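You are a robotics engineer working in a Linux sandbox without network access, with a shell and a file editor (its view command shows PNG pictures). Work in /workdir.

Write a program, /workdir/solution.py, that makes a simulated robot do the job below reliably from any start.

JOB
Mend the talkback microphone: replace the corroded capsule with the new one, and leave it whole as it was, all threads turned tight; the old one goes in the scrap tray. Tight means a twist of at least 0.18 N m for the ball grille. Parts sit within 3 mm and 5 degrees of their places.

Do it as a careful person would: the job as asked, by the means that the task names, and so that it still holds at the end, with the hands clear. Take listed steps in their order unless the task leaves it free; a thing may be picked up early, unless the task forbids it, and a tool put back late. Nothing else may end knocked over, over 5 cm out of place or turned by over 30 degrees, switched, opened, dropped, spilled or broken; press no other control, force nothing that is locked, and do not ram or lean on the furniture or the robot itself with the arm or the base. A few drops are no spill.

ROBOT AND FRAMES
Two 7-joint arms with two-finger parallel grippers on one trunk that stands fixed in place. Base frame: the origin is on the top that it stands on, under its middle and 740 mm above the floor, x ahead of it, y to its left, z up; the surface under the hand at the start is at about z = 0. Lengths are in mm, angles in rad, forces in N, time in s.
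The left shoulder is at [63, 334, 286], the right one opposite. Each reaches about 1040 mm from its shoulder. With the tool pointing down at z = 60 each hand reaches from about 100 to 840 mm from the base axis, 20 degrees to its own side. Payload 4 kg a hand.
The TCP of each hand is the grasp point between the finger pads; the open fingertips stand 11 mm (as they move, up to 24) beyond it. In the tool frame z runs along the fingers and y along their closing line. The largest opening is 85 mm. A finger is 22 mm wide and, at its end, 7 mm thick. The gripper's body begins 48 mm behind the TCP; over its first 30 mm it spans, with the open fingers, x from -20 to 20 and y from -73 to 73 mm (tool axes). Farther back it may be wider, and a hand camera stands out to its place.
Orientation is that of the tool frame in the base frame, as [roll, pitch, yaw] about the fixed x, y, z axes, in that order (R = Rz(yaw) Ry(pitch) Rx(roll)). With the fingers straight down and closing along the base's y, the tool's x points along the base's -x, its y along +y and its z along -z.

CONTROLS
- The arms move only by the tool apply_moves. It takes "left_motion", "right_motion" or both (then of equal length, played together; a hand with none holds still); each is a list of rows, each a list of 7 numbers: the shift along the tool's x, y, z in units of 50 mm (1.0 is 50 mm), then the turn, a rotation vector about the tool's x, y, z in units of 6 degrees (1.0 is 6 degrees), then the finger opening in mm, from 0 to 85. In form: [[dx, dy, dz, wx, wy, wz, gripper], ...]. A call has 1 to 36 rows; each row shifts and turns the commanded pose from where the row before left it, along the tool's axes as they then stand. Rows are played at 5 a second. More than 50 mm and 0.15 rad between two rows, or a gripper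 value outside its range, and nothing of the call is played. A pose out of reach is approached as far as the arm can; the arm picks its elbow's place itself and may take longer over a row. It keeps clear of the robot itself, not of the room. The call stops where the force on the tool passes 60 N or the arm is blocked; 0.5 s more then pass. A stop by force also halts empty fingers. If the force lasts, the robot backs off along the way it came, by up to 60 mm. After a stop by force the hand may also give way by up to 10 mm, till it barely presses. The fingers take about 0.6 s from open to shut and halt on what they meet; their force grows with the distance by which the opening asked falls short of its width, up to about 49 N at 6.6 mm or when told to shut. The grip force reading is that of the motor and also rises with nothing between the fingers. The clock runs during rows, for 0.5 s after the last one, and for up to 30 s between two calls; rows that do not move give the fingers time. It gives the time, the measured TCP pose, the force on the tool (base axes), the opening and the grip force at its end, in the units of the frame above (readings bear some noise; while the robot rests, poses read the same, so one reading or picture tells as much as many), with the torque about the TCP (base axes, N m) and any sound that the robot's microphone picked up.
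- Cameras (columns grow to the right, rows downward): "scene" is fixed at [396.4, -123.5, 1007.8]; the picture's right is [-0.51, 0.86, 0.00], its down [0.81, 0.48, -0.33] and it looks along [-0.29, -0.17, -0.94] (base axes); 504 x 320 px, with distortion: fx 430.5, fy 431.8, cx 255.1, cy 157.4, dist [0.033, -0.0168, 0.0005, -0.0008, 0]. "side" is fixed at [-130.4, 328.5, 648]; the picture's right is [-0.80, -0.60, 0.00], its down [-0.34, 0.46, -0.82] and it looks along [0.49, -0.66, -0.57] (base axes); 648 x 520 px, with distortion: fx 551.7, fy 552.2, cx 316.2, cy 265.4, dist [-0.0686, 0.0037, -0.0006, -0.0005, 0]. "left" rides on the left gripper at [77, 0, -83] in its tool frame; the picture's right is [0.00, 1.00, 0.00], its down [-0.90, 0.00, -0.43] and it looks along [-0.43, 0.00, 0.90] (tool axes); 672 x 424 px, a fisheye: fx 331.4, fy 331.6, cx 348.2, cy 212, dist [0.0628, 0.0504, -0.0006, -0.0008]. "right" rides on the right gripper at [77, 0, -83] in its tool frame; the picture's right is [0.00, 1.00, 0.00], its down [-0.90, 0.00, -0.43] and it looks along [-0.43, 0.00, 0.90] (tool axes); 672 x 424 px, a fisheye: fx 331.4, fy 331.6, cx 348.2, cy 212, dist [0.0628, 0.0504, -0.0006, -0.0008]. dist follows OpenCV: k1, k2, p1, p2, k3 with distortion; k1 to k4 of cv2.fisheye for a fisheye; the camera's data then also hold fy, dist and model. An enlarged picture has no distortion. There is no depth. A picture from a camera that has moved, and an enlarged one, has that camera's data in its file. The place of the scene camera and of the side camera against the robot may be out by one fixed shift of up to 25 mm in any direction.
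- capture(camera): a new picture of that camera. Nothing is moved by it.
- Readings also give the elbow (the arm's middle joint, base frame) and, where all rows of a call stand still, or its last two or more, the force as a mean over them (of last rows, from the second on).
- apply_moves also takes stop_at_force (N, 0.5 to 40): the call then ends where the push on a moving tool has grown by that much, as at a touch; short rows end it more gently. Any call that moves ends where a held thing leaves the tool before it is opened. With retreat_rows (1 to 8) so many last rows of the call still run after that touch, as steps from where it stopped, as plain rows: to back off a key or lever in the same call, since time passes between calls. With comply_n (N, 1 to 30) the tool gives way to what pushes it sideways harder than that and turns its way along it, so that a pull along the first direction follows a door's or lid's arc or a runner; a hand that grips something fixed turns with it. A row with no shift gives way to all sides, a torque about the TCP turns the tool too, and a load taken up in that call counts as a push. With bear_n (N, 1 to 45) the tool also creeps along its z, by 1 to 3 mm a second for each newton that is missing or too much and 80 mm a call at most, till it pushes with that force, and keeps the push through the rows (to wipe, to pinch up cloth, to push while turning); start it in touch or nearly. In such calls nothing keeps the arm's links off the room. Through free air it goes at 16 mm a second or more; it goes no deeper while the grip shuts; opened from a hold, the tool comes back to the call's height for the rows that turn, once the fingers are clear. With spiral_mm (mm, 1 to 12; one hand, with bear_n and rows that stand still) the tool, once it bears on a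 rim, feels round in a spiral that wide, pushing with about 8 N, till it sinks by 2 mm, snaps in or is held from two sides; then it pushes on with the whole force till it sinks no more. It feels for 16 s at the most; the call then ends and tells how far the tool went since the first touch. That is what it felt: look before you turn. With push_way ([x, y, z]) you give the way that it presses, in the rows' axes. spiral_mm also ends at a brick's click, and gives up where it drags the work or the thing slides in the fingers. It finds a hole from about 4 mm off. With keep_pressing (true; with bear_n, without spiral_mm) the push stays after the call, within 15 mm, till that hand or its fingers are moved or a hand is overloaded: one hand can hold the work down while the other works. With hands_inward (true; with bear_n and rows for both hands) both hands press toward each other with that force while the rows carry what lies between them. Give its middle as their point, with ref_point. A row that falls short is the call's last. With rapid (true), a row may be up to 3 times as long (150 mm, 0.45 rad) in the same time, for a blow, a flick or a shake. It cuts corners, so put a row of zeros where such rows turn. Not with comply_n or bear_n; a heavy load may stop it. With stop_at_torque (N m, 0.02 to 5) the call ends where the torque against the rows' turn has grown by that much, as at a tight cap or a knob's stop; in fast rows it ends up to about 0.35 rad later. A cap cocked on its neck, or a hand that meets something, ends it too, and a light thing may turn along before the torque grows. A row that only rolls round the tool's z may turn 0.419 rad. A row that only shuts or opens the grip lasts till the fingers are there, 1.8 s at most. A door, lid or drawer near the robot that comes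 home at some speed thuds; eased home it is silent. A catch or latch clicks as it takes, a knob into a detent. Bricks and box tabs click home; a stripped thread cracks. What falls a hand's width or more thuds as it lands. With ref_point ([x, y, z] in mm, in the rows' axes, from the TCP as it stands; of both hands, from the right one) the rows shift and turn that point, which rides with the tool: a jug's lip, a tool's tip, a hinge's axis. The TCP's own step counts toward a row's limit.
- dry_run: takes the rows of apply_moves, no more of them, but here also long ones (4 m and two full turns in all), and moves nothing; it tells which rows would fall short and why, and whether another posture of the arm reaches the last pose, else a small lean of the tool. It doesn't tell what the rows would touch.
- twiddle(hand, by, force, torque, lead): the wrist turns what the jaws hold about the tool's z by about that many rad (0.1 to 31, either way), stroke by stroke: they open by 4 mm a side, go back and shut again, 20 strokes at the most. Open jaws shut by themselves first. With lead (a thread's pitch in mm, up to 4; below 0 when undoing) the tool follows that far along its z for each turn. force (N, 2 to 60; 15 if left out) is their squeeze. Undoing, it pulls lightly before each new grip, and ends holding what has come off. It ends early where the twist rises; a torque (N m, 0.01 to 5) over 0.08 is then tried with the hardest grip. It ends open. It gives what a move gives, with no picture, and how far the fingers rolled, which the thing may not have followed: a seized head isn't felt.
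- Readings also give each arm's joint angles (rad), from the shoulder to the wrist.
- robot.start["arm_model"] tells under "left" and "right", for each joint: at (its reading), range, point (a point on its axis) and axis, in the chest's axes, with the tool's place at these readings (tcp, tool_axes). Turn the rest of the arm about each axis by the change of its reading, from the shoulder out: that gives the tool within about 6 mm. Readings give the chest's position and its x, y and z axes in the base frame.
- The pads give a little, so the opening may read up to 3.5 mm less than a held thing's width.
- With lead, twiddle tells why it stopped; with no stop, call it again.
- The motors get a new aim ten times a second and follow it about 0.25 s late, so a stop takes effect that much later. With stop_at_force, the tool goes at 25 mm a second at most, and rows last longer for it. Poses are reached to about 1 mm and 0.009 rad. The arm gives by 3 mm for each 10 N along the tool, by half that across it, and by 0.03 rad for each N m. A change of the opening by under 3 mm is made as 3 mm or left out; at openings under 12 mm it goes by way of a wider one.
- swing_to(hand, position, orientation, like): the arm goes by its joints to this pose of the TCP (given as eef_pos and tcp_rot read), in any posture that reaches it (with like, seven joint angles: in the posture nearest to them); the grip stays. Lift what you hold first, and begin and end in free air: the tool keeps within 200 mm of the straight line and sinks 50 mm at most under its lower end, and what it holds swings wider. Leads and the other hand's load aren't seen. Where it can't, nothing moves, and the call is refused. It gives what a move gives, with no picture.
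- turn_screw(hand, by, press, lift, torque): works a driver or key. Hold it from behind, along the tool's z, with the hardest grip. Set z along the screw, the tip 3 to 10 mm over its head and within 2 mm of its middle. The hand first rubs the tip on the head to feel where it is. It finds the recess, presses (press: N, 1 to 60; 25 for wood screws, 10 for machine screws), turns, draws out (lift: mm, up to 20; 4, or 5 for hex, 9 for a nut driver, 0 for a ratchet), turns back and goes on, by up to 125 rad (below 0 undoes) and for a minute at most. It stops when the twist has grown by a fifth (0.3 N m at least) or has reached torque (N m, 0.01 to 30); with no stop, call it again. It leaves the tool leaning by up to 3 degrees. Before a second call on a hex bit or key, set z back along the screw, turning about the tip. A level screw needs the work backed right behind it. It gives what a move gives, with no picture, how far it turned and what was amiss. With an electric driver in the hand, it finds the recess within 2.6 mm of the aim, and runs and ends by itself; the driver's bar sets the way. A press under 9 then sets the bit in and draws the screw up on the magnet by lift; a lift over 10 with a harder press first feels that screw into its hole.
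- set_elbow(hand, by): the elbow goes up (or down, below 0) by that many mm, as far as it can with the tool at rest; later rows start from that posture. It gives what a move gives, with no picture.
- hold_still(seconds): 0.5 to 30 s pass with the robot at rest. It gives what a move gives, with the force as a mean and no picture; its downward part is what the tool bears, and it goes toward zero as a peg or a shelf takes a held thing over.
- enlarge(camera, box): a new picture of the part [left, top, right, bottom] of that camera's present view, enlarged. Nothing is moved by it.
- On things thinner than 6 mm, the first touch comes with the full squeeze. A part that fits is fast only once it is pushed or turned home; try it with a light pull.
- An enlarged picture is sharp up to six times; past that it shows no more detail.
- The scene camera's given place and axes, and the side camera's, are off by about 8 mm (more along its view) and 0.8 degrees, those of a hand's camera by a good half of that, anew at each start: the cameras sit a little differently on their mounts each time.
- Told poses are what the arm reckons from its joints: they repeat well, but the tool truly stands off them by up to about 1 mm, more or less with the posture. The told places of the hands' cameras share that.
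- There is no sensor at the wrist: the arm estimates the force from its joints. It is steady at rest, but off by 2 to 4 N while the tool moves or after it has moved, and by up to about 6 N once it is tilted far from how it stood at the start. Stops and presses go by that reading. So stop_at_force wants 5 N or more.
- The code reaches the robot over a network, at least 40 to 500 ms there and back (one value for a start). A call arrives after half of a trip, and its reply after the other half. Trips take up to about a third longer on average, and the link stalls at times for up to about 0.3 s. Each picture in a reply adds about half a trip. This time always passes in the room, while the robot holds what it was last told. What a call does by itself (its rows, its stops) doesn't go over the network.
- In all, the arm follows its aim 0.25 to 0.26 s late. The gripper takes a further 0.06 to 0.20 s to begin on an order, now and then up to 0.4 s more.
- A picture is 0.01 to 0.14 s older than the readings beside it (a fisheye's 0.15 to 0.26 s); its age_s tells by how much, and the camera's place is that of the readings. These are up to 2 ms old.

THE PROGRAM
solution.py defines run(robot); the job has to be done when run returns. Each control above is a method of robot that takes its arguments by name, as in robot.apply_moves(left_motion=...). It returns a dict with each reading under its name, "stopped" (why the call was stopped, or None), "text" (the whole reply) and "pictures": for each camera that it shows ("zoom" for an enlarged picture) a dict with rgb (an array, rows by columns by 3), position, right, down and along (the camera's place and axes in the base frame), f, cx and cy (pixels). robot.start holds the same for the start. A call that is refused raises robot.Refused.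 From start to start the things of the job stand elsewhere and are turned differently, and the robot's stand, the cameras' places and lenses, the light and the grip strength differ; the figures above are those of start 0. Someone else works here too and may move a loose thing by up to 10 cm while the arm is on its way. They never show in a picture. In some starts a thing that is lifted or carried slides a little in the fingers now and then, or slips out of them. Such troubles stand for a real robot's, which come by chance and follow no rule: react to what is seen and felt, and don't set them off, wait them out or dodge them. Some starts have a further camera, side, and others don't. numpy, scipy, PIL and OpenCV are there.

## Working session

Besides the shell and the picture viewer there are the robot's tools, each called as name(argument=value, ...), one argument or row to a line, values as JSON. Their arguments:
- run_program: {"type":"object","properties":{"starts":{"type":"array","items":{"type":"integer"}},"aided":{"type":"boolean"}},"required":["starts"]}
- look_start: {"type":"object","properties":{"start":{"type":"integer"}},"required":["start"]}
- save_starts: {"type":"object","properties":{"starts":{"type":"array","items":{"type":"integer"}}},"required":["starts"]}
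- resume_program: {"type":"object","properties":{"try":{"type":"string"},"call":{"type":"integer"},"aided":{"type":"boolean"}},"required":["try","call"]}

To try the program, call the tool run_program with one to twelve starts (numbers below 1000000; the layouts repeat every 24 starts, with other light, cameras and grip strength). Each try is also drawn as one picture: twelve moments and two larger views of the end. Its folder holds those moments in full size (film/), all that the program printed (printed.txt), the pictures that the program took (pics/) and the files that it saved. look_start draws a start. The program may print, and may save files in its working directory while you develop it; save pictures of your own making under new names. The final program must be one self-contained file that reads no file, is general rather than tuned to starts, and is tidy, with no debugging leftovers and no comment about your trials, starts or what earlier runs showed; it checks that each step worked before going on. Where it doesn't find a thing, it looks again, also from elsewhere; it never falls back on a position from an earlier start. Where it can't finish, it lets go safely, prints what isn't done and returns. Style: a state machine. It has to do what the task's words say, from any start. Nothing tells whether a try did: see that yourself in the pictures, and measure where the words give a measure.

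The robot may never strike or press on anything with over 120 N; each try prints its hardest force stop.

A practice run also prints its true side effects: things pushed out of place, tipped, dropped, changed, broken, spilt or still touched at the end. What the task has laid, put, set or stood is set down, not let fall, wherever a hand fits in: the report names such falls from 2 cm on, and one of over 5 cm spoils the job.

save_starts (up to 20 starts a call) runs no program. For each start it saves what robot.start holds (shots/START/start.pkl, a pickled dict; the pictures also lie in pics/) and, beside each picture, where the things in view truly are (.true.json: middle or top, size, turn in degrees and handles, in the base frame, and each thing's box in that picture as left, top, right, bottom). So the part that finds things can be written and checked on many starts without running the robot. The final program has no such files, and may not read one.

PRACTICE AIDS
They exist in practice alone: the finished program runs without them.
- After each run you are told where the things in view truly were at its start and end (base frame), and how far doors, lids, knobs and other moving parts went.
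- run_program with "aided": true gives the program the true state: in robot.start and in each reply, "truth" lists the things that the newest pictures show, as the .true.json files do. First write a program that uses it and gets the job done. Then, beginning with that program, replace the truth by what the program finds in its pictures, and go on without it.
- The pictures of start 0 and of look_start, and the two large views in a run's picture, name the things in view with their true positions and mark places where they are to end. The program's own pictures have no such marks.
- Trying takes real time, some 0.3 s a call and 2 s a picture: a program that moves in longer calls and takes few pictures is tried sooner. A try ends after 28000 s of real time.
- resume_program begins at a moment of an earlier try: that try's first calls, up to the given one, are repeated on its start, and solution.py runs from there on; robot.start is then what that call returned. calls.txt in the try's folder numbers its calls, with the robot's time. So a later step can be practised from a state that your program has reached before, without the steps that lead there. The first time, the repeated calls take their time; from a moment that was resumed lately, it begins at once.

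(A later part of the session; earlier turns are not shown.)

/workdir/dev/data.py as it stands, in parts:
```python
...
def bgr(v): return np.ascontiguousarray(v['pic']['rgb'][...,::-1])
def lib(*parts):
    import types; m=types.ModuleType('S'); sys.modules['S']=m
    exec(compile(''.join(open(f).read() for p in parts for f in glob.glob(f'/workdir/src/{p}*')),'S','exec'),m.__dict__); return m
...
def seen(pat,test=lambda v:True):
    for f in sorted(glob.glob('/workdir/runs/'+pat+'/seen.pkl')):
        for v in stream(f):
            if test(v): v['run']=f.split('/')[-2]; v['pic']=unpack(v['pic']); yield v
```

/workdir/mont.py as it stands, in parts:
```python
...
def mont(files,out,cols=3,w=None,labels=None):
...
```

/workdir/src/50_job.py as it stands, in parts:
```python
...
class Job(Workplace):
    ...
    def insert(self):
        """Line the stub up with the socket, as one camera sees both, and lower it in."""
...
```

run_program(
  starts=[48,50,52,54,57,59,62,64,66,67,69,70],
  aided=true,
)

```text
start 48: the program ran to its end; ended at 1153 s after 735 calls; force stops 0; side effects: none; picture: runs/020_start48/film.png
truly, at the start (base frame, mm): new capsule middle [192.0, -8.0, 12.0], turned -13.0 degrees; ball grille middle [255.0, -250.0, 156.0], turned -90.0 degrees; scrap top [254.0, -442.0, 4.0], turned -102.0 degrees; fret press lever middle [700.0, -160.0, 470.0], turned to -0.0 degrees (shut 0.0, open 100.0); microphone leaflet middle [425.0, -352.0, 143.0], turned -87.0 degrees; middle fret middle [565.0, -200.0, 146.0], slid to 0.0 (shut 0.0, open 2.0); guitar neck middle [565.0, -200.0, 133.0], turned 90.0 degrees; fret press ram middle [730.0, -200.0, 271.0], slid to 0.0 (shut 0.0, open 25.0); maple block middle [660.0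, -540.0, 135.0], turned 90.0 degrees; blue patch plug middle [380.0, -636.0, 7.0], turned 2.0 degrees; purple patch plug middle [420.0, -636.0, 7.0], turned 2.0 degrees; blue patch plug middle [340.0, -636.0, 7.0], turned 2.0 degrees; purple patch plug middle [460.0, -636.0, 7.0], turned 2.0 degrees; scrap tray middle [254.0, -442.0, 13.0], turned -102.0 degrees; yellow patch plug middle [300.0, -636.0, 7.0], turned 2.0 degrees; yellow patch plug middle [260.0, -636.0, 7.0], turned 2.0 degrees
truly, at the end (base frame, mm): new capsule middle [94.0, -599.0, 12.0], turned 82.0 degrees; ball grille middle [140.0, -160.0, 28.0], turned -43.0 degrees; corroded capsule middle [240.0, -423.0, 16.0], turned -1.0 degrees; scrap top [254.0, -443.0, 4.0], turned -102.0 degrees; yellow patch plug middle [260.0, -636.0, 7.0], turned 2.0 degrees
truly, parts that move: fret press lever turns from 0 (shut) to 100 (open) degrees: -0 at the start, -0 to -0 on the way, -0 at the end; middle fret slides from 0 (shut) to 2 (open) mm: 0 at the start, 0 to 0 on the way, 0 at the end; fret press ram slides from 0 (shut) to 25 (open) mm: 0 at the start, 0 to 0 on the way, 0 at the end
PUT_ASIDE: the right hand has lost its load
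FETCH_NEW: the new capsule is no longer in its place
FETCH_NEW: the new capsule is no longer in its place
FETCH_NEW: the new capsule is no longer in its place
FETCH_NEW: the new capsule is no longer in its place
FETCH_NEW: the new capsule is no longer in its place
FETCH_NEW: the new capsule is no longer in its place
FETCH_NEW: the new capsule is no longer in its place
FETCH_NEW: the new capsule is no longer in its place
FETCH_NEW: the new capsule is no longer in its place
FETCH_NEW: the new capsule is no longer in its place
FETCH_NEW: the new capsule is no longer in its place
FETCH_NEW: the new capsule is no longer in its place
Not done: the new capsule is not seated; the ball grille is not screwed tight over the new capsule
survey calibrate unscrew put_aside pull scrap fetch_old fetch_new put_aside! recover fetch_new! recover fetch_new! recover fetch_new! recover fetch_new! recover fetch_new! recover fetch_new! recover fetch_new! recover fetch_new! recover fetch_new! recover fetch_new! recover fetch_new! recover fetch_new! give_up finish

start 50: the program ran to its end; ended at 1159 s after 688 calls; force stops 0; side effects: none; picture: runs/020_start50/film.png
truly, at the start (base frame, mm): new capsule middle [303.0, 526.0, 12.0], turned 134.0 degrees; ball grille middle [255.0, 250.0, 156.0], turned -90.0 degrees; scrap top [221.0, 59.0, 4.0], turned -89.0 degrees; middle fret middle [565.0, 300.0, 146.0], slid to 0.0 (shut 0.0, open 2.0); fret press lever middle [700.0, 340.0, 470.0], turned to -0.0 degrees (shut 0.0, open 100.0); guitar neck middle [565.0, 300.0, 133.0], turned 90.0 degrees; microphone leaflet middle [415.0, 308.0, 143.0], turned -91.0 degrees; maple block middle [660.0, -40.0, 135.0], turned 90.0 degrees; fret press ram middle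 [731.0, 300.0, 271.0], slid to 0.0 (shut 0.0, open 25.0); blue patch plug middle [380.0, -136.0, 7.0], turned 2.0 degrees; blue patch plug middle [340.0, -136.0, 7.0], turned 2.0 degrees; purple patch plug middle [420.0, -136.0, 7.0], turned 2.0 degrees; scrap tray middle [221.0, 59.0, 13.0], turned -89.0 degrees; yellow patch plug middle [300.0, -136.0, 7.0], turned 2.0 degrees; purple patch plug middle [460.0, -136.0, 7.0], turned 2.0 degrees; yellow patch plug middle [260.0, -136.0, 7.0], turned 2.0 degrees
truly, at the end (base frame, mm): new capsule middle [234.0, 573.0, 12.0], turned 47.0 degrees; ball grille middle [359.0, -20.0, 28.0], turned -17.0 degrees; corroded capsule middle [219.0, 60.0, 21.0], turned -67.0 degrees; scrap top [221.0, 59.0, 4.0], turned -89.0 degrees; red patch plug middle [260.0, 635.0, 7.0], turned -180.0 degrees
truly, parts that move: middle fret slides from 0 (shut) to 2 (open) mm: 0 at the start, 0 to 0 on the way, 0 at the end; fret press lever turns from 0 (shut) to 100 (open) degrees: -0 at the start, -0 to -0 on the way, -0 at the end; fret press ram slides from 0 (shut) to 25 (open) mm: 0 at the start, 0 to 0 on the way, 0 at the end
FETCH_NEW: the new capsule is no longer in its place
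FETCH_NEW: the new capsule is no longer in its place
FETCH_NEW: the new capsule is no longer in its place
FETCH_NEW: the new capsule is no longer in its place
FETCH_NEW: the new capsule is no longer in its place
FETCH_NEW: the new capsule is no longer in its place
FETCH_NEW: the new capsule is no longer in its place
FETCH_NEW: the new capsule is no longer in its place
FETCH_NEW: the new capsule is no longer in its place
FETCH_NEW: the new capsule is no longer in its place
FETCH_NEW: the new capsule is no longer in its place
FETCH_NEW: the new capsule is no longer in its place
FETCH_NEW: the new capsule is no longer in its place
Not done: the new capsule is not seated; the ball grille is not screwed tight over the new capsule
survey calibrate unscrew put_aside pull scrap fetch_old fetch_new! recover fetch_new! recover fetch_new! recover fetch_new! recover fetch_new! recover fetch_new! recover fetch_new! recover fetch_new! recover fetch_new! recover fetch_new! recover fetch_new! recover fetch_new! recover fetch_new! give_up finish

start 52: the program ran to its end; ended at 1333 s after 769 calls; force stops 0; side effects: none; picture: runs/020_start52/film.png
truly, at the start (base frame, mm): new capsule middle [335.0, 366.0, 12.0], turned 137.0 degrees; ball grille middle [255.0, 250.0, 156.0], turned -90.0 degrees; scrap top [234.0, 56.0, 4.0], turned -76.0 degrees; microphone leaflet middle [428.0, 215.0, 143.0], turned -92.0 degrees; middle fret middle [565.0, 300.0, 146.0], slid to 0.0 (shut 0.0, open 2.0); fret press lever middle [700.0, 340.0, 470.0], turned to -0.0 degrees (shut 0.0, open 100.0); maple block middle [660.0, -40.0, 135.0], turned 90.0 degrees; guitar neck middle [565.0, 300.0, 133.0], turned 90.0 degrees; fret press ram middle [731.0,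 300.0, 271.0], slid to 0.0 (shut 0.0, open 25.0); green patch plug middle [380.0, 635.0, 7.0], turned -178.0 degrees; green patch plug middle [340.0, 635.0, 7.0], turned -178.0 degrees; polishing cloth middle [698.0, 697.0, 121.0], its own corners [[783.0, 813.0, 121.0], [588.0, 785.0, 121.0], [616.0, 588.0, 121.0], [811.0, 616.0, 121.0]], 100% lying open; capsule board middle [255.0, 460.0, 7.0], turned -90.0 degrees; red patch plug middle [300.0, 635.0, 7.0], turned -178.0 degrees; purple patch plug middle [460.0, -135.0, 7.0], turned 2.0 degrees; scrap tray middle [234.0, 56.0, 13.0], turned -76.0 degrees
truly, at the end (base frame, mm): new capsule middle [219.0, 359.0, 11.0], turned 90.0 degrees; ball grille middle [141.0, 180.0, 28.0], turned -51.0 degrees; corroded capsule middle [233.0, 57.0, 21.0], turned -67.0 degrees; scrap top [234.0, 56.0, 4.0], turned -76.0 degrees; red patch plug middle [260.0, 635.0, 7.0], turned -178.0 degrees
truly, parts that move: middle fret slides from 0 (shut) to 2 (open) mm: 0 at the start, 0 to 0 on the way, 0 at the end; fret press lever turns from 0 (shut) to 100 (open) degrees: -0 at the start, -0 to -0 on the way, -0 at the end; fret press ram slides from 0 (shut) to 25 (open) mm: 0 at the start, 0 to 0 on the way, 0 at the end
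FETCH_NEW: the new capsule is no longer in its place
FETCH_NEW: the new capsule is no longer in its place
FETCH_NEW: the new capsule is no longer in its place
FETCH_NEW: the new capsule is no longer in its place
FETCH_NEW: the new capsule is no longer in its place
FETCH_NEW: the new capsule is no longer in its place
FETCH_NEW: the new capsule is no longer in its place
FETCH_NEW: the new capsule is no longer in its place
FETCH_NEW: the new capsule is no longer in its place
FETCH_NEW: the new capsule is no longer in its place
FETCH_NEW: the new capsule is no longer in its place
FETCH_NEW: the new capsule is no longer in its place
FETCH_NEW: the new capsule is no longer in its place
Not done: the new capsule is not seated; the ball grille is not screwed tight over the new capsule
survey calibrate unscrew put_aside pull scrap fetch_old fetch_new put_aside fetch_new! recover fetch_new! recover fetch_new! recover fetch_new! recover fetch_new! recover fetch_new! recover fetch_new! recover fetch_new! recover fetch_new! recover fetch_new! recover fetch_new! recover fetch_new! recover fetch_new! give_up finish

start 54: the program ran to its end; ended at 695 s after 447 calls; force stops 0; side effects: none; picture: runs/020_start54/film.png
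truly, at the start (base frame, mm): new capsule middle [226.0, 326.0, 12.0], turned 29.0 degrees; ball grille middle [205.0, 200.0, 156.0], turned -90.0 degrees; scrap top [163.0, 1.0, 4.0], turned -113.0 degrees; microphone leaflet middle [366.0, 220.0, 143.0], turned -87.0 degrees; middle fret middle [515.0, 250.0, 146.0], slid to 0.0 (shut 0.0, open 2.0); guitar neck middle [515.0, 250.0, 133.0], turned 90.0 degrees; polishing cloth middle [649.0, 647.0, 121.0], its own corners [[734.0, 763.0, 121.0], [538.0, 734.0, 121.0], [566.0, 538.0, 121.0], [761.0, 566.0, 121.0]], 100% lying open; green patch plug middle [330.0, 585.0, 7.0], turned -178.0 degrees; wax tin middle [560.0, 850.0, 130.0], turned 180.0 degrees; green patch plug middle [290.0, 585.0, 7.0], turned -178.0 degrees; maple block middle [610.0, -90.0, 135.0], turned 90.0 degrees; green patch lead middle [311.0, 709.0, 3.0]; fret press ram middle [681.0, 250.0, 271.0], slid to 0.0 (shut 0.0, open 25.0); red patch plug middle [250.0, 585.0, 7.0], turned -178.0 degrees; talkback microphone middle [205.0, 200.0, 68.0], turned -90.0 degrees; fret press lever middle [650.0, 290.0, 470.0], turned to -0.0 degrees (shut 0.0, open 100.0)
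truly, at the end (base frame, mm): new capsule middle [206.0, 200.0, 146.0], turned -71.0 degrees; ball grille middle [206.0, 200.0, 156.0], turned -70.0 degrees; corroded capsule middle [164.0, 2.0, 21.0], turned -118.0 degrees; scrap top [163.0, 1.0, 4.0], turned -113.0 degrees; red patch plug middle [210.0, 585.0, 7.0], turned -178.0 degrees; red patch lead middle [231.0, 709.0, 3.0]; red patch plug middle [250.0, 585.0, 7.0], turned -178.0 degrees
truly, parts that move: middle fret slides from 0 (shut) to 2 (open) mm: 0 at the start, 0 to 0 on the way, 0 at the end; fret press ram slides from 0 (shut) to 25 (open) mm: 0 at the start, 0 to 0 on the way, 0 at the end; fret press lever turns from 0 (shut) to 100 (open) degrees: -0 at the start, -0 to -0 on the way, -0 at the end
The microphone is mended.
survey calibrate unscrew put_aside pull scrap fetch_old fetch_new insert press fetch_grille cover tighten finish

start 57: the program ran to its end; ended at 1256 s after 790 calls; force stops 0; side effects: none; picture: runs/020_start57/film.png
truly, at the start (base frame, mm): new capsule middle [179.0, 463.0, 12.0], turned -165.0 degrees; ball grille middle [255.0, 250.0, 156.0], turned -90.0 degrees; scrap top [230.0, 54.0, 4.0], turned -85.0 degrees; scrap tray middle [230.0, 54.0, 13.0], turned -85.0 degrees; maple block middle [660.0, -40.0, 135.0], turned 90.0 degrees; blue patch plug middle [380.0, -136.0, 7.0], turned 2.0 degrees; blue patch plug middle [340.0, -136.0, 7.0], turned 2.0 degrees; purple patch plug middle [420.0, -136.0, 7.0], turned 2.0 degrees; yellow patch plug middle [300.0, -136.0, 7.0], turned 2.0 degrees; middle fret middle [565.0, 300.0, 146.0], slid to 0.0 (shut 0.0, open 2.0); purple patch plug middle [460.0, -136.0, 7.0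], turned 2.0 degrees; talkback microphone middle [255.0, 250.0, 68.0], turned -90.0 degrees; guitar neck middle [565.0, 300.0, 133.0], turned 90.0 degrees; yellow patch plug middle [260.0, -136.0, 7.0], turned 2.0 degrees; red patch plug middle [260.0, 635.0, 7.0], turned -178.0 degrees; microphone leaflet middle [426.0, 367.0, 143.0], turned -88.0 degrees
truly, at the end (base frame, mm): new capsule middle [258.0, 255.0, 146.0], turned 73.0 degrees; ball grille middle [258.0, 255.0, 159.0], turned -41.0 degrees; corroded capsule middle [227.0, 55.0, 21.0], turned -45.0 degrees; scrap top [230.0, 55.0, 4.0], turned -85.0 degrees; fret press lever middle [700.0, 340.0, 470.0], turned to -0.0 degrees (shut 0.0, open 100.0)
truly, parts that move: middle fret slides from 0 (shut) to 2 (open) mm: 0 at the start, 0 to 0 on the way, 0 at the end; fret press lever turns from 0 (shut) to 100 (open) degrees: -0 at the start, -0 to -0 on the way, -0 at the end; fret press ram slides from 0 (shut) to 25 (open) mm: 0 at the start, 0 to 0 on the way, 0 at the end
UNSCREW: the right hand has lost its load
INSERT: the socket is not in sight
INSERT: the socket is not in sight
INSERT: the socket is not in sight
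INSERT: the socket is not in sight
PUT_ASIDE: the left hand has lost its load
FETCH_NEW: the new capsule is no longer in its place
FETCH_NEW: the new capsule is no longer in its place
FETCH_NEW: the new capsule is no longer in its place
FETCH_NEW: the new capsule is no longer in its place
FETCH_NEW: the new capsule is no longer in its place
UNSCREW: the left arm was stopped: stopped in row 5 (left hand): the held thing left the tool; the commanded pose is now the measured one
PUT_ASIDE: the left hand has lost its load
Not done: the ball grille is not screwed tight over the new capsule
survey calibrate unscrew! recover unscrew put_aside pull scrap fetch_old fetch_new insert! recover insert! recover put_aside fetch_new insert! recover insert! recover put_aside! recover fetch_new! recover fetch_new! recover fetch_new! recover fetch_new! recover fetch_new! recover fetch_new insert press fetch_grille cover unscrew! recover put_aside! give_up finish

start 59: the program ran to its end; ended at 1211 s after 684 calls; force stops 0; side effects: none; picture: runs/020_start59/film.png
truly, at the start (base frame, mm): new capsule middle [319.0, 366.0, 12.0], turned -114.0 degrees; ball grille middle [255.0, 250.0, 156.0], turned -90.0 degrees; scrap top [249.0, 44.0, 4.0], turned -71.0 degrees; microphone leaflet middle [431.0, 236.0, 143.0], turned -91.0 degrees; scrap tray middle [249.0, 44.0, 13.0], turned -71.0 degrees; guitar neck middle [565.0, 300.0, 133.0], turned 90.0 degrees; maple block middle [660.0, -40.0, 135.0], turned 90.0 degrees; fret press lever middle [700.0, 340.0, 470.0], turned to -0.0 degrees (shut 0.0, open 100.0); talkback microphone middle [255.0, 250.0, 68.0], turned -90.0 degrees; blue patch plug middle [380.0, -136.0, 7.0], turned 2.0 degrees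; blue patch plug middle [340.0, -136.0, 7.0], turned 2.0 degrees; purple patch plug middle [420.0, -136.0, 7.0], turned 2.0 degrees; yellow patch plug middle [300.0, -136.0, 7.0], turned 2.0 degrees; purple patch plug middle [460.0, -136.0, 7.0], turned 2.0 degrees; yellow patch plug middle [260.0, -136.0, 7.0], turned 2.0 degrees; capsule board middle [249.0, 460.0, 7.0], turned -90.0 degrees
truly, at the end (base frame, mm): new capsule middle [319.0, 366.0, 12.0], turned -114.0 degrees; ball grille middle [139.0, 159.0, 28.0], turned 43.0 degrees; corroded capsule middle [248.0, 43.0, 21.0], turned -69.0 degrees; scrap top [249.0, 44.0, 4.0], turned -71.0 degrees; red patch plug middle [260.0, 635.0, 7.0], turned -178.0 degrees
truly, parts that move: fret press lever turns from 0 (shut) to 100 (open) degrees: -0 at the start, -0 to -0 on the way, -0 at the end; fret press ram slides from 0 (shut) to 25 (open) mm: 0 at the start, 0 to 0 on the way, 0 at the end
FETCH_NEW: the new capsule is no longer in its place
FETCH_NEW: the new capsule is no longer in its place
FETCH_NEW: the new capsule is no longer in its place
FETCH_NEW: the new capsule is no longer in its place
FETCH_NEW: the new capsule is no longer in its place
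FETCH_NEW: the new capsule is no longer in its place
FETCH_NEW: the new capsule is no longer in its place
FETCH_NEW: the new capsule is no longer in its place
FETCH_NEW: the new capsule is no longer in its place
FETCH_NEW: the new capsule is no longer in its place
FETCH_NEW: the new capsule is no longer in its place
FETCH_NEW: the new capsule is no longer in its place
FETCH_NEW: the new capsule is no longer in its place
Not done: the new capsule is not seated; the ball grille is not screwed tight over the new capsule
survey calibrate unscrew put_aside pull scrap fetch_old fetch_new! recover fetch_new! recover fetch_new! recover fetch_new! recover fetch_new! recover fetch_new! recover fetch_new! recover fetch_new! recover fetch_new! recover fetch_new! recover fetch_new! recover fetch_new! recover fetch_new! give_up finish

start 62: the program ran to its end; ended at 1085 s after 764 calls; force stops 0; side effects: none; picture: runs/020_start62/film.png
truly, at the start (base frame, mm): new capsule middle [225.0, 545.0, 12.0], turned -124.0 degrees; ball grille middle [255.0, 250.0, 156.0], turned -90.0 degrees; scrap top [251.0, 56.0, 4.0], turned -111.0 degrees; microphone leaflet middle [413.0, 219.0, 143.0], turned -91.0 degrees; scrap tray middle [251.0, 56.0, 13.0], turned -111.0 degrees; red patch plug middle [260.0, 635.0, 7.0], turned -178.0 degrees; maple block middle [660.0, -40.0, 135.0], turned 90.0 degrees; red patch plug middle [300.0, 635.0, 7.0], turned -178.0 degrees; blue patch plug middle [380.0, -136.0, 7.0], turned 2.0 degrees; blue patch plug middle [340.0, -136.0, 7.0], turned 2.0 degrees; purple patch plug middle [420.0, -136.0, 7.0], turned 2.0 degrees; red patch lead middle [281.0, 759.0, 3.0]; yellow patch plug middle [300.0, -136.0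, 7.0], turned 2.0 degrees; purple patch plug middle [460.0, -136.0, 7.0], turned 2.0 degrees; green patch plug middle [340.0, 635.0, 7.0], turned -178.0 degrees; talkback microphone middle [255.0, 250.0, 68.0], turned -90.0 degrees
truly, at the end (base frame, mm): new capsule middle [253.0, 250.0, 146.0], turned 70.0 degrees; ball grille middle [253.0, 250.0, 156.0], turned 35.0 degrees; corroded capsule middle [121.0, 201.0, 17.0], turned -136.0 degrees; scrap top [251.0, 56.0, 4.0], turned -111.0 degrees; red patch plug middle [260.0, 635.0, 7.0], turned -178.0 degrees
truly, parts that move: fret press lever turns from 0 (shut) to 100 (open) degrees: -0 at the start, -0 to -0 on the way, -0 at the end; fret press ram slides from 0 (shut) to 25 (open) mm: 0 at the start, 0 to 0 on the way, 0 at the end
PULL: the left arm was stopped: stopped in row 3 (left hand): the held thing left the tool; the commanded pose is now the measured one
FETCH_OLD: the corroded capsule is no longer in its place
FETCH_OLD: the corroded capsule is no longer in its place
FETCH_OLD: the corroded capsule is no longer in its place
FETCH_NEW: the new capsule is no longer in its place
FETCH_NEW: the new capsule is no longer in its place
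FETCH_NEW: the new capsule is no longer in its place
Not done: the corroded capsule is not in the scrap tray
survey calibrate unscrew put_aside pull! recover put_aside fetch_old! recover fetch_old! recover fetch_old! recover fetch_new! recover fetch_new! recover fetch_new! recover fetch_new insert press fetch_grille cover tighten finish

start 64: the program ran to its end; ended at 1008 s after 670 calls; force stops 0; side effects: none; picture: runs/020_start64/film.png
truly, at the start (base frame, mm): new capsule middle [241.0, 551.0, 12.0], turned -153.0 degrees; ball grille middle [255.0, 250.0, 156.0], turned -90.0 degrees; scrap top [211.0, 59.0, 4.0], turned -101.0 degrees; microphone leaflet middle [428.0, 293.0, 143.0], turned -91.0 degrees; middle fret middle [565.0, 300.0, 146.0], slid to 0.0 (shut 0.0, open 2.0); guitar neck middle [565.0, 300.0, 133.0], turned 90.0 degrees; maple block middle [660.0, -40.0, 135.0], turned 90.0 degrees; green patch plug middle [380.0, 635.0, 7.0], turned -178.0 degrees; blue patch plug middle [380.0, -136.0, 7.0], turned 2.0 degrees; blue patch plug middle [340.0, -136.0, 7.0], turned 2.0 degrees; purple patch plug middle [420.0, -136.0, 7.0], turned 2.0 degrees; green patch plug middle [340.0, 635.0, 7.0], turned -178.0 degrees; capsule board middle [266.0, 453.0, 7.0], turned -85.0 degrees; yellow patch plug middle [300.0, -136.0, 7.0], turned 2.0 degrees; purple patch plug middle [460.0, -136.0, 7.0], turned 2.0 degrees; scrap tray middle [211.0, 59.0, 13.0], turned -101.0 degrees
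truly, at the end (base frame, mm): new capsule middle [241.0, 551.0, 12.0], turned -153.0 degrees; ball grille middle [100.0, 160.0, 28.0], turned -18.0 degrees; corroded capsule middle [210.0, 59.0, 21.0], turned -115.0 degrees; scrap top [211.0, 59.0, 4.0], turned -101.0 degrees; red patch plug middle [260.0, 635.0, 7.0], turned -178.0 degrees
truly, parts that move: middle fret slides from 0 (shut) to 2 (open) mm: 0 at the start, 0 to 0 on the way, 0 at the end; fret press lever turns from 0 (shut) to 100 (open) degrees: -0 at the start, -0 to -0 on the way, -0 at the end; fret press ram slides from 0 (shut) to 25 (open) mm: 0 at the start, 0 to 0 on the way, 0 at the end
FETCH_NEW: the new capsule is no longer in its place
FETCH_NEW: the new capsule is no longer in its place
FETCH_NEW: the new capsule is no longer in its place
FETCH_NEW: the new capsule is no longer in its place
FETCH_NEW: the new capsule is no longer in its place
FETCH_NEW: the new capsule is no longer in its place
FETCH_NEW: the new capsule is no longer in its place
FETCH_NEW: the new capsule is no longer in its place
FETCH_NEW: the new capsule is no longer in its place
FETCH_NEW: the new capsule is no longer in its place
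FETCH_NEW: the new capsule is no longer in its place
FETCH_NEW: the new capsule is no longer in its place
FETCH_NEW: the new capsule is no longer in its place
Not done: the new capsule is not seated; the ball grille is not screwed tight over the new capsule
survey calibrate unscrew put_aside pull scrap fetch_old fetch_new! recover fetch_new! recover fetch_new! recover fetch_new! recover fetch_new! recover fetch_new! recover fetch_new! recover fetch_new! recover fetch_new! recover fetch_new! recover fetch_new! recover fetch_new! recover fetch_new! give_up finish

start 66: the program ran to its end; ended at 680 s after 451 calls; force stops 0; side effects: none; picture: runs/020_start66/film.png
truly, at the start (base frame, mm): new capsule middle [321.0, 464.0, 12.0], turned 38.0 degrees; ball grille middle [255.0, 250.0, 156.0], turned -90.0 degrees; scrap top [236.0, 56.0, 4.0], turned -98.0 degrees; microphone leaflet middle [434.0, 250.0, 143.0], turned -90.0 degrees; guitar neck middle [565.0, 300.0, 133.0], turned 90.0 degrees; scrap tray middle [236.0, 56.0, 13.0], turned -98.0 degrees; maple block middle [660.0, -40.0, 135.0], turned 90.0 degrees; fret press lever middle [700.0, 340.0, 470.0], turned to -0.0 degrees (shut 0.0, open 100.0); blue patch plug middle [380.0, -135.0, 7.0], turned 2.0 degrees; blue patch plug middle [340.0, -135.0, 7.0], turned 2.0 degrees; purple patch plug middle [420.0, -135.0, 7.0], turned 2.0 degrees; capsule board middle [237.0, 443.0, 7.0], turned -74.0 degrees; talkback microphone middle [255.0, 250.0, 68.0], turned -90.0 degrees; yellow patch plug middle [300.0, -135.0, 7.0], turned 2.0 degrees; purple patch plug middle [460.0, -135.0, 7.0], turned 2.0 degrees; yellow patch plug middle [260.0, -135.0, 7.0], turned 2.0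 degrees
truly, at the end (base frame, mm): new capsule middle [256.0, 250.0, 146.0], turned 75.0 degrees; ball grille middle [256.0, 250.0, 156.0], turned -49.0 degrees; corroded capsule middle [235.0, 56.0, 21.0], turned -106.0 degrees; scrap top [236.0, 56.0, 4.0], turned -98.0 degrees; red patch plug middle [260.0, 635.0, 7.0], turned -178.0 degrees
truly, parts that move: fret press lever turns from 0 (shut) to 100 (open) degrees: -0 at the start, -0 to -0 on the way, -0 at the end; fret press ram slides from 0 (shut) to 25 (open) mm: 0 at the start, 0 to 0 on the way, 0 at the end
The microphone is mended.
survey calibrate unscrew put_aside pull scrap fetch_old fetch_new insert press fetch_grille cover tighten finish

start 67: the program ran to its end; ended at 1116 s after 746 calls; force stops 0; side effects: none; picture: runs/020_start67/film.png
truly, at the start (base frame, mm): new capsule middle [320.0, 464.0, 12.0], turned 169.0 degrees; ball grille middle [255.0, 250.0, 156.0], turned -90.0 degrees; scrap top [233.0, 55.0, 4.0], turned -88.0 degrees; microphone leaflet middle [430.0, 266.0, 143.0], turned -91.0 degrees; middle fret middle [565.0, 300.0, 146.0], slid to 0.0 (shut 0.0, open 2.0); polishing cloth middle [699.0, 697.0, 121.0], its own corners [[784.0, 813.0, 121.0], [588.0, 784.0, 121.0], [616.0, 588.0, 121.0], [811.0, 616.0, 121.0]], 100% lying open; guitar neck middle [565.0, 300.0, 133.0], turned 90.0 degrees; fret press lever middle [700.0, 340.0, 470.0], turned to -0.0 degrees (shut 0.0, open 100.0); green patch plug middle [380.0, 635.0, 7.0], turned -178.0 degrees; scrap tray middle [233.0, 55.0, 13.0], turned -88.0 degrees; maple block middle [660.0, -40.0, 135.0], turned 90.0 degrees; green patch plug middle [340.0, 635.0,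 7.0], turned -178.0 degrees; fret press ram middle [731.0, 300.0, 271.0], slid to 0.0 (shut 0.0, open 25.0); blue patch plug middle [380.0, -136.0, 7.0], turned 2.0 degrees; blue patch plug middle [340.0, -136.0, 7.0], turned 2.0 degrees; purple patch plug middle [420.0, -136.0, 7.0], turned 2.0 degrees
truly, at the end (base frame, mm): new capsule middle [465.0, 537.0, 12.0], turned -169.0 degrees; ball grille middle [101.0, 160.0, 28.0], turned -20.0 degrees; corroded capsule middle [232.0, 54.0, 21.0], turned -85.0 degrees; scrap top [233.0, 55.0, 4.0], turned -88.0 degrees; red patch plug middle [260.0, 635.0, 7.0], turned -178.0 degrees
truly, parts that move: middle fret slides from 0 (shut) to 2 (open) mm: 0 at the start, 0 to 0 on the way, 0 at the end; fret press lever turns from 0 (shut) to 100 (open) degrees: -0 at the start, -0 to -0 on the way, -0 at the end; fret press ram slides from 0 (shut) to 25 (open) mm: 0 at the start, 0 to 0 on the way, 0 at the end
FETCH_NEW: the new capsule is no longer in its place
FETCH_NEW: the new capsule is no longer in its place
FETCH_NEW: the new capsule is no longer in its place
FETCH_NEW: the new capsule is no longer in its place
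FETCH_NEW: the new capsule is no longer in its place
FETCH_NEW: the new capsule is no longer in its place
FETCH_NEW: the new capsule is no longer in its place
FETCH_NEW: the new capsule is no longer in its place
FETCH_NEW: the new capsule is no longer in its place
FETCH_NEW: the new capsule is no longer in its place
FETCH_NEW: the new capsule is no longer in its place
FETCH_NEW: the new capsule is no longer in its place
FETCH_NEW: the new capsule is no longer in its place
Not done: the new capsule is not seated; the ball grille is not screwed tight over the new capsule
survey calibrate unscrew put_aside pull scrap fetch_old fetch_new put_aside fetch_new! recover fetch_new! recover fetch_new! recover fetch_new! recover fetch_new! recover fetch_new! recover fetch_new! recover fetch_new! recover fetch_new! recover fetch_new! recover fetch_new! recover fetch_new! recover fetch_new! give_up finish

start 69: the program ran to its end; ended at 1116 s after 720 calls; force stops 0; side effects: none; picture: runs/020_start69/film.png
truly, at the start (base frame, mm): new capsule middle [191.0, 460.0, 12.0], turned -167.0 degrees; ball grille middle [255.0, 250.0, 156.0], turned -90.0 degrees; scrap top [237.0, 59.0, 4.0], turned -93.0 degrees; microphone leaflet middle [419.0, 252.0, 143.0], turned -90.0 degrees; scrap tray middle [237.0, 59.0, 13.0], turned -93.0 degrees; maple block middle [660.0, -40.0, 135.0], turned 90.0 degrees; middle fret middle [565.0, 300.0, 146.0], slid to 0.0 (shut 0.0, open 2.0); blue patch plug middle [380.0, -135.0, 7.0], turned 2.0 degrees; blue patch plug middle [340.0, -135.0, 7.0], turned 2.0 degrees; purple patch plug middle [420.0, -135.0, 7.0], turned 2.0 degrees; talkback microphone middle [255.0, 250.0, 68.0], turned -90.0 degrees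; guitar neck middle [565.0, 300.0, 133.0], turned 90.0 degrees; yellow patch plug middle [300.0, -135.0, 7.0], turned 2.0 degrees; purple patch plug middle [460.0, -135.0, 7.0], turned 2.0 degrees; yellow patch plug middle [260.0, -135.0, 7.0], turned 2.0 degrees; blue patch lead middle [360.0, -259.0, 3.0]
truly, at the end (base frame, mm): new capsule middle [187.0, 476.0, 12.0], turned 116.0 degrees; ball grille middle [100.0, 160.0, 28.0], turned -17.0 degrees; corroded capsule middle [235.0, 60.0, 21.0], turned -83.0 degrees; scrap top [237.0, 59.0, 4.0], turned -93.0 degrees; red patch plug middle [260.0, 635.0, 7.0], turned -178.0 degrees
truly, parts that move: middle fret slides from 0 (shut) to 2 (open) mm: 0 at the start, 0 to 0 on the way, 0 at the end; fret press ram slides from 0 (shut) to 25 (open) mm: 0 at the start, 0 to 0 on the way, 0 at the end; fret press lever turns from 0 (shut) to 100 (open) degrees: -0 at the start, -0 to -0 on the way, -0 at the end
FETCH_NEW: the new capsule is no longer in its place
FETCH_NEW: the new capsule is no longer in its place
FETCH_NEW: the new capsule is no longer in its place
FETCH_NEW: the new capsule is no longer in its place
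FETCH_NEW: the new capsule is no longer in its place
FETCH_NEW: the new capsule is no longer in its place
FETCH_NEW: the new capsule is no longer in its place
FETCH_NEW: the new capsule is no longer in its place
FETCH_NEW: the new capsule is no longer in its place
FETCH_NEW: the new capsule is no longer in its place
FETCH_NEW: the new capsule is no longer in its place
FETCH_NEW: the new capsule is no longer in its place
FETCH_NEW: the new capsule is no longer in its place
Not done: the new capsule is not seated; the ball grille is not screwed tight over the new capsule
survey calibrate unscrew put_aside pull scrap fetch_old fetch_new! recover fetch_new! recover fetch_new! recover fetch_new! recover fetch_new! recover fetch_new! recover fetch_new! recover fetch_new! recover fetch_new! recover fetch_new! recover fetch_new! recover fetch_new! recover fetch_new! give_up finish

start 70: the program ran to its end; ended at 1608 s after 1000 calls; force stops 0; side effects: none; picture: runs/020_start70/film.png
truly, at the start (base frame, mm): new capsule middle [307.0, 395.0, 12.0], turned 27.0 degrees; ball grille middle [255.0, 250.0, 156.0], turned -90.0 degrees; scrap top [193.0, 55.0, 4.0], turned -59.0 degrees; microphone leaflet middle [428.0, 260.0, 143.0], turned -89.0 degrees; maple block middle [660.0, -40.0, 135.0], turned 90.0 degrees; capsule board middle [257.0, 452.0, 7.0], turned -71.0 degrees; blue patch plug middle [380.0, -136.0, 7.0], turned 2.0 degrees; blue patch plug middle [340.0, -136.0, 7.0], turned 2.0 degrees; scrap tray middle [193.0, 55.0, 13.0], turned -59.0 degrees; middle fret middle [565.0, 300.0, 146.0], slid to 0.0 (shut 0.0, open 2.0); purple patch plug middle [420.0, -136.0, 7.0], turned 2.0 degrees; green patch plug middle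 [380.0, 635.0, 7.0], turned -178.0 degrees; green patch plug middle [340.0, 635.0, 7.0], turned -178.0 degrees; yellow patch plug middle [300.0, -136.0, 7.0], turned 2.0 degrees; red patch plug middle [300.0, 635.0, 7.0], turned -178.0 degrees; guitar neck middle [565.0, 300.0, 133.0], turned 90.0 degrees
truly, at the end (base frame, mm): new capsule middle [342.0, 563.0, 12.0], turned -120.0 degrees; ball grille middle [120.0, 180.0, 28.0], turned 41.0 degrees; corroded capsule middle [192.0, 55.0, 21.0], turned -38.0 degrees; scrap top [193.0, 55.0, 4.0], turned -59.0 degrees; talkback microphone middle [255.0, 250.0, 68.0], turned -90.0 degrees; microphone leaflet middle [428.0, 260.0, 143.0], turned -89.0 degrees; scrap tray middle [193.0, 55.0, 13.0], turned -59.0 degrees; capsule board middle [257.0, 453.0, 7.0], turned -71.0 degrees; middle fret middle [565.0, 300.0, 146.0], slid to 0.0 (shut 0.0, open 2.0); guitar neck middle [565.0, 300.0, 133.0], turned 90.0 degrees
truly, parts that move: middle fret slides from 0 (shut) to 2 (open) mm: 0 at the start, 0 to 0 on the way, 0 at the end; fret press ram slides from 0 (shut) to 25 (open) mm: 0 at the start, 0 to 0 on the way, 0 at the end
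FETCH_NEW: the new capsule is no longer in its place
FETCH_NEW: the new capsule is no longer in its place
FETCH_NEW: the new capsule is no longer in its place
FETCH_NEW: the new capsule is no longer in its place
FETCH_NEW: the new capsule is no longer in its place
FETCH_NEW: the new capsule is no longer in its place
FETCH_NEW: the new capsule is no longer in its place
FETCH_NEW: the new capsule is no longer in its place
FETCH_NEW: the new capsule is no longer in its place
FETCH_NEW: the new capsule is no longer in its place
FETCH_NEW: the new capsule is no longer in its place
survey calibrate unscrew put_aside pull scrap fetch_old fetch_new put_aside fetch_new! recover fetch_new! recover fetch_new! recover fetch_new! recover fetch_new! recover fetch_new! recover fetch_new! recover fetch_new! recover fetch_new! recover fetch_new! recover fetch_new! recover fetch_new
```

```bash
cd /workdir && cat > /tmp/a.py <<'E'
import sys; sys.path.insert(0,'dev')
from data import *
S=lib(10,12,14,20,25)
ims=[];labs=[]
for st in (48,50,52,57,59,62,64,67,69,70):
    V=list(seen(f'020_start{st}',lambda v:v['by']=='confirm' and v['state']=='FETCH_NEW'))
    for v in V[-2:]:
        ims.append(bgr(v)); labs.append(f"{st}:{v['id']}")
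mont(ims,'v/a.png',5,w=260,labels=labs)
E
python /tmp/a.py; grep -h "fit measure" runs/020_start64/log.txt | tail -8 | cut -c1-160
```

```text
  886.0 #590     fit measure capsule_outline [150, 152] [240.68 551.74  11.5   -2.66   0.  ] score 0.90 cpu 0.1
  895.9 #595     fit measure capsule_outline [153] [240.78 551.57  11.5   -2.66   0.  ] score 0.36 cpu 0.0
  928.5 #621     fit measure capsule_outline [161] [240.98 555.4   25.5   -2.65   0.  ] score 0.82 cpu 0.4
  940.3 #627     fit measure capsule_outline [161, 163] [240.59 551.66  11.5   -2.67   0.  ] score 0.88 cpu 0.1
  950.1 #632     fit measure capsule_outline [164] [240.58 551.67  11.5   -2.66   0.  ] score 0.36 cpu 0.0
  983.1 #658     fit measure capsule_outline [172] [241.26 555.3   25.5   -2.65   0.  ] score 0.82 cpu 0.4
  994.9 #664     fit measure capsule_outline [172, 174] [240.59 551.69  11.5   -2.66   0.  ] score 0.90 cpu 0.1
 1005.0 #669     fit measure capsule_outline [175] [240.55 551.65  11.5   -2.66   0.  ] score 0.36 cpu 0.0
```

View /workdir/v/a.png

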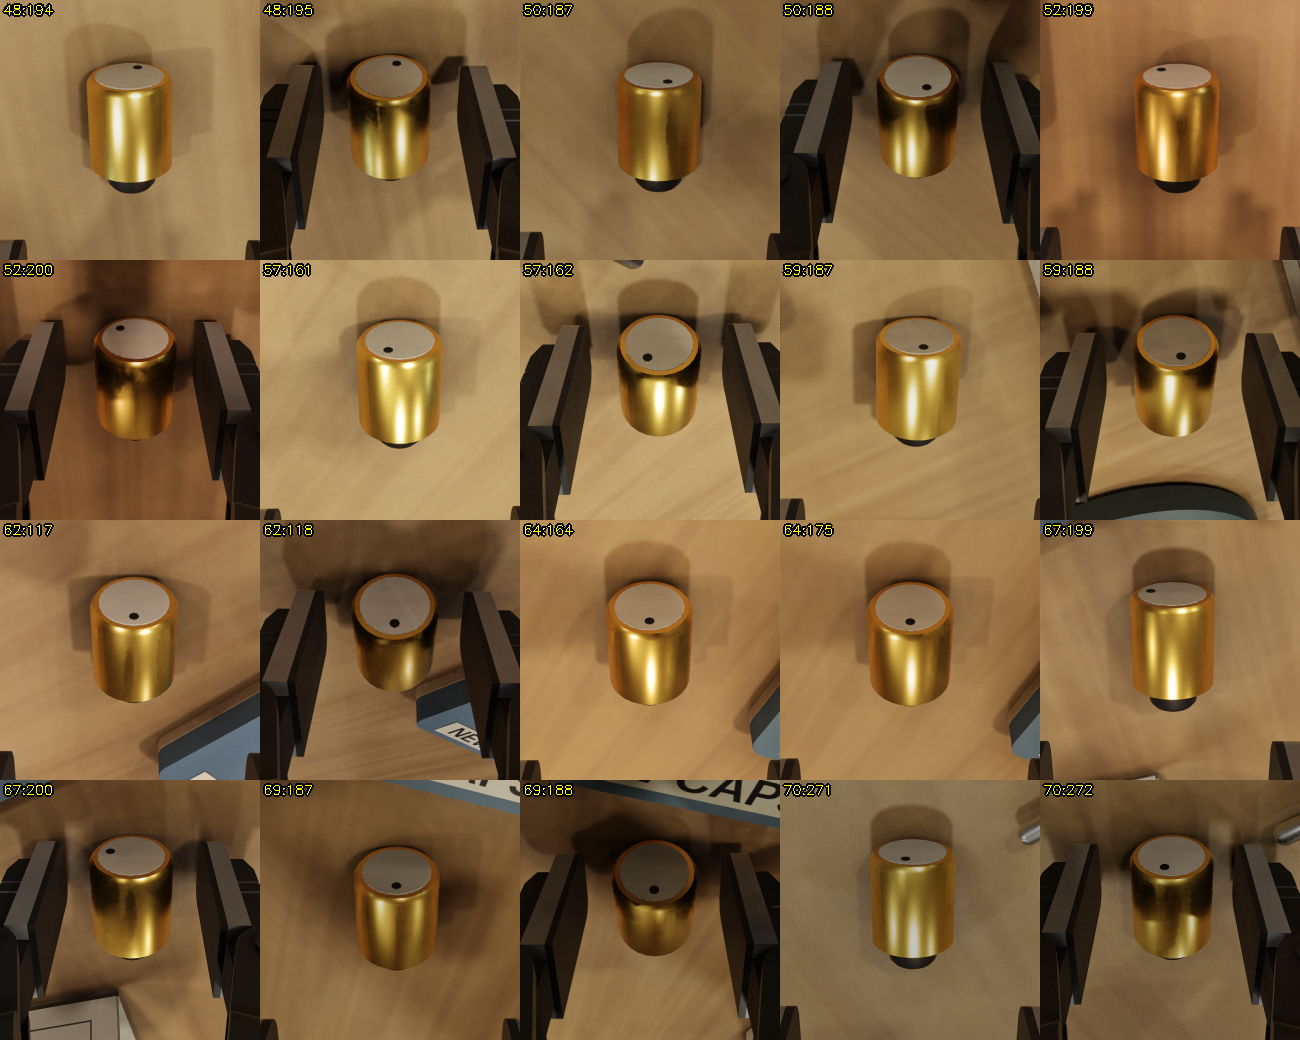

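```bash
cd /workdir && cat > dev/tr.sh <<'E'
#!/bin/bash
# tr.sh run nth-trouble before after
f=/workdir/runs/$1/log.txt
n=$(grep -n TROUBLE $f | sed -n "$2p" | cut -d: -f1)
sed -n "$((n-${3:-12})),$((n+${4:-0}))p" $f | sed -E 's/ +/ /g; s/ q \[.*like/ like/; s/q7 [-0-9.]+//' | cut -c1-${5:-170}
E
chmod +x dev/tr.sh; dev/tr.sh 020_start57 1 14 10; echo; dev/tr.sh 020_start57 2 9; echo; dev/tr.sh 020_start57 6 12 3
```

```text
 212.6 #126 r rows1 [-0.43 0.3 -0.2 ] 0.00 g66 -> [253.5 250.8 166.8] F [0. 1.2 1.3] Tz 0.13 w 65.9  
 213.5 #127 r rows1 [ 0.8 -0.75 -0.1 ] 0.00 g66 -> [255.1 250.7 166.9] F [-0.2 0.6 1.6] Tz 0.07 w 65.9  
 215.4 #128 r rows2 [0. 0. 0.] 0.00 g0 -> [255.1 250.7 166.9] F [-0.25 0.57 1.66] Tz 0.06 w 51.7  
 216.3 #129 r rows1 [0. 0. 0.] 0.00 g0 -> [255.1 250.7 166.9] F [-0.27 0.57 1.66] Tz 0.07 w 51.7  
 217.5 #130 r rows3 [ 0. 0. -0.13] -0.80 g0 -> [255.4 250.7 167.2] F [1.6 0.8 1.3] Tz 0.04 w 51.7  
 217.5 #130 truth ball grille [256.0, 250.0, 159.0] 69.0 0
 218.4 #131 r rows1 [0. 0. 0.] 0.00 g0 -> [255.4 250.7 166.9] F [1.44 0.99 1.05] Tz 0.06 w 51.7  
 222.9 #132 r rows15 [ 0. 0. -0.7] -4.40 g0 -> [255.5 250.8 167.1] F [-0.5 -0.4 0.9] Tz -0.03 w 51.1  
 222.9 #132 truth ball grille [256.0, 250.0, 159.0] -38.0 0
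 224.9 #133 r rows7 [ 0.01 0.03 -5. ] 0.00 g0 -> [254.8 250.5 172.1] F [ 1.46 0.19 -0.52] Tz -0.02 w 51.1  
 224.9 #133 truth ball grille [255.0, 250.0, 164.0] -38.0 0
 226.5 #134 r rows5 [ -0.32 0.33 -62.9 ] 0.00 g0 -> [254.3 251. 235.6] F [ 1. 0.9 -0.1] Tz 0.02 w 25.3  stopped in row 5 (right hand): the held thing left the tool; the c
 226.5 #134 truth ball grille [256.0, 250.0, 159.0] -28.0 0
 226.5 #134 truth talkback microphone [256.0, 250.0, 68.0] -89.0 0
 226.5 #134 TROUBLE the right hand has lost its load
 226.5 #134 STATE RECOVER mic [254.7 250.86 0. ]
 227.9 #135 r rows2 [0. 0. 0.] 0.00 g43 -> [254.2 251. 235.4] F [ 0.88 1.11 -0.72] Tz 0.03 w 43.1  
 228.8 #136 l rows1 [0.05 0.09 0.2 ] 0.00 g85 -> [129.9 680. 430.2] F [0.1 0.3 0.2] Tz 0.0 w 85.1  
 228.8 #136 STATE INSPECT mic [254.7 250.86 0. ]
 228.8 #136 go over_mic 1649 [('r', 1.7), ('r', 1.7), ('r', 1.7)]
 230.8 #137 r rows2 [0. 0. 0.] 0.00 g85 -> [254.2 250.9 235.4] F [ 0.87 1.08 -0.71] Tz 0.04 w 85.1  
 233.8 #138 r swing -> [254.7 250.7 235. ] F [-0.8 0.2 -0.3] Tz 0.04 w 85.1 like 0.01 
 235.5 #139 r rows4 [0. 0. 0.] 1.02 g85 -> [254.7 251. 235.4] F [0.5 1.1 0.3] Tz 0.1 w 85.1  
 236.3 #140 r rows1 [-0.03 -0.14 0.4 ] 0.00 g85 -> [254.9 250.8 234.4] F [0.2 0.5 0.9] Tz 0.04 w 85.1  
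 244.4 #147 r rows12 [0. 0. 0.] 3.31 g85 -> [254.8 250.5 234.2] F [-0.1 0.2 1.4] Tz -0.04 w 85.1  

 489.3 #297 l swing -> [261.5 266.5 207.8] F [-1.1 0.3 -2.2] Tz 0.01 w 22.8 like 0.01 
 489.3 #297 truth new capsule [257.0, 251.0, 192.0] 74.0 0
 490.2 #298 l rows1 [-0.25 -0.39 0.3 ] 0.00 g0 -> [262. 265.7 206.7] F [-1.1 0.5 -1. ] Tz 0.09 w 22.8  
 490.2 #298 truth new capsule [258.0, 250.0, 191.0] 74.0 0
 491.1 #299 l rows1 [ 0.38 0.29 -0.81] 0.00 g0 -> [262.2 266.5 207.8] F [-0.9 0.6 -2.6] Tz 0.03 w 22.8  
 491.1 #299 truth new capsule [258.0, 251.0, 192.0] 74.0 0
 491.9 #300 l rows1 [-0.16 0.28 0.46] -0.00 g0 -> [261.9 266.2 207.7] F [-1. 0.7 -1.8] Tz 0.06 w 22.8  
 493.1 #302 fit insert face_outline [58] [ 9.44 -0.12 12.04 0. 2.62] score 0.84 cpu 0.3
 494.8 #304 fit insert socket_outline [59] [257.75 250.57 136. ] score 0.50 cpu 0.0
 494.8 #304 TROUBLE the socket is not in sight

 613.9 #378 l rows1 [-0.16 0.02 0.23] 0.00 g0 -> [261.9 265.3 210. ] F [-1.1 0.2 -2.2] Tz 0.19 w 22.0  
 613.9 #378 truth new capsule [258.0, 249.0, 188.0] 30.0 1
 613.9 #378 STATE PUT_ASIDE mic [257.93 250.45 0. ]
 613.9 #378 go put_aside 1417 [('l', 7.4), ('l', 7.4), ('l', 7.6)]
 616.5 #379 l swing -> [283.9 305.3 194.3] F [ 0.7 -0.8 -1.3] Tz -0.04 w 22.0 like 0.02 
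 616.5 #379 truth new capsule [279.0, 290.0, 172.0] 45.0 14
 617.6 #380 l swing -> [285.7 323.2 185.8] F [ 0.4 -1.4 -1.5] Tz -0.09 w 22.0 like 0.0 
 617.6 #380 truth new capsule [280.0, 308.0, 164.0] 52.0 20
 621.2 #381 l swing -> [213.5 468.1 123.7] F [ 0.7 -1.2 -1.8] Tz -0.02 w 22.0 like 0.01 
 621.2 #381 truth new capsule [204.0, 450.0, 106.0] 118.0 73
 623.6 #382 l swing -> [139.1 527.1 112.2] F [-0.4 0.6 -0.7] Tz -0.08 w 0.0 like 0.49 stopped (left hand): the held thing left the tool; the commanded pose is now the mea
 623.6 #382 truth new capsule [228.0, 573.0, 12.0] 123.0 90
 623.6 #382 TROUBLE the left hand has lost its load
 623.6 #382 STATE RECOVER mic [257.93 250.45 0. ]
 623.6 #382 STATE INSPECT mic [257.93 250.45 0. ]
 623.6 #382 go over_mic 1716 [('l', 2.6), ('l', 2.6), ('l', 2.6)]
```

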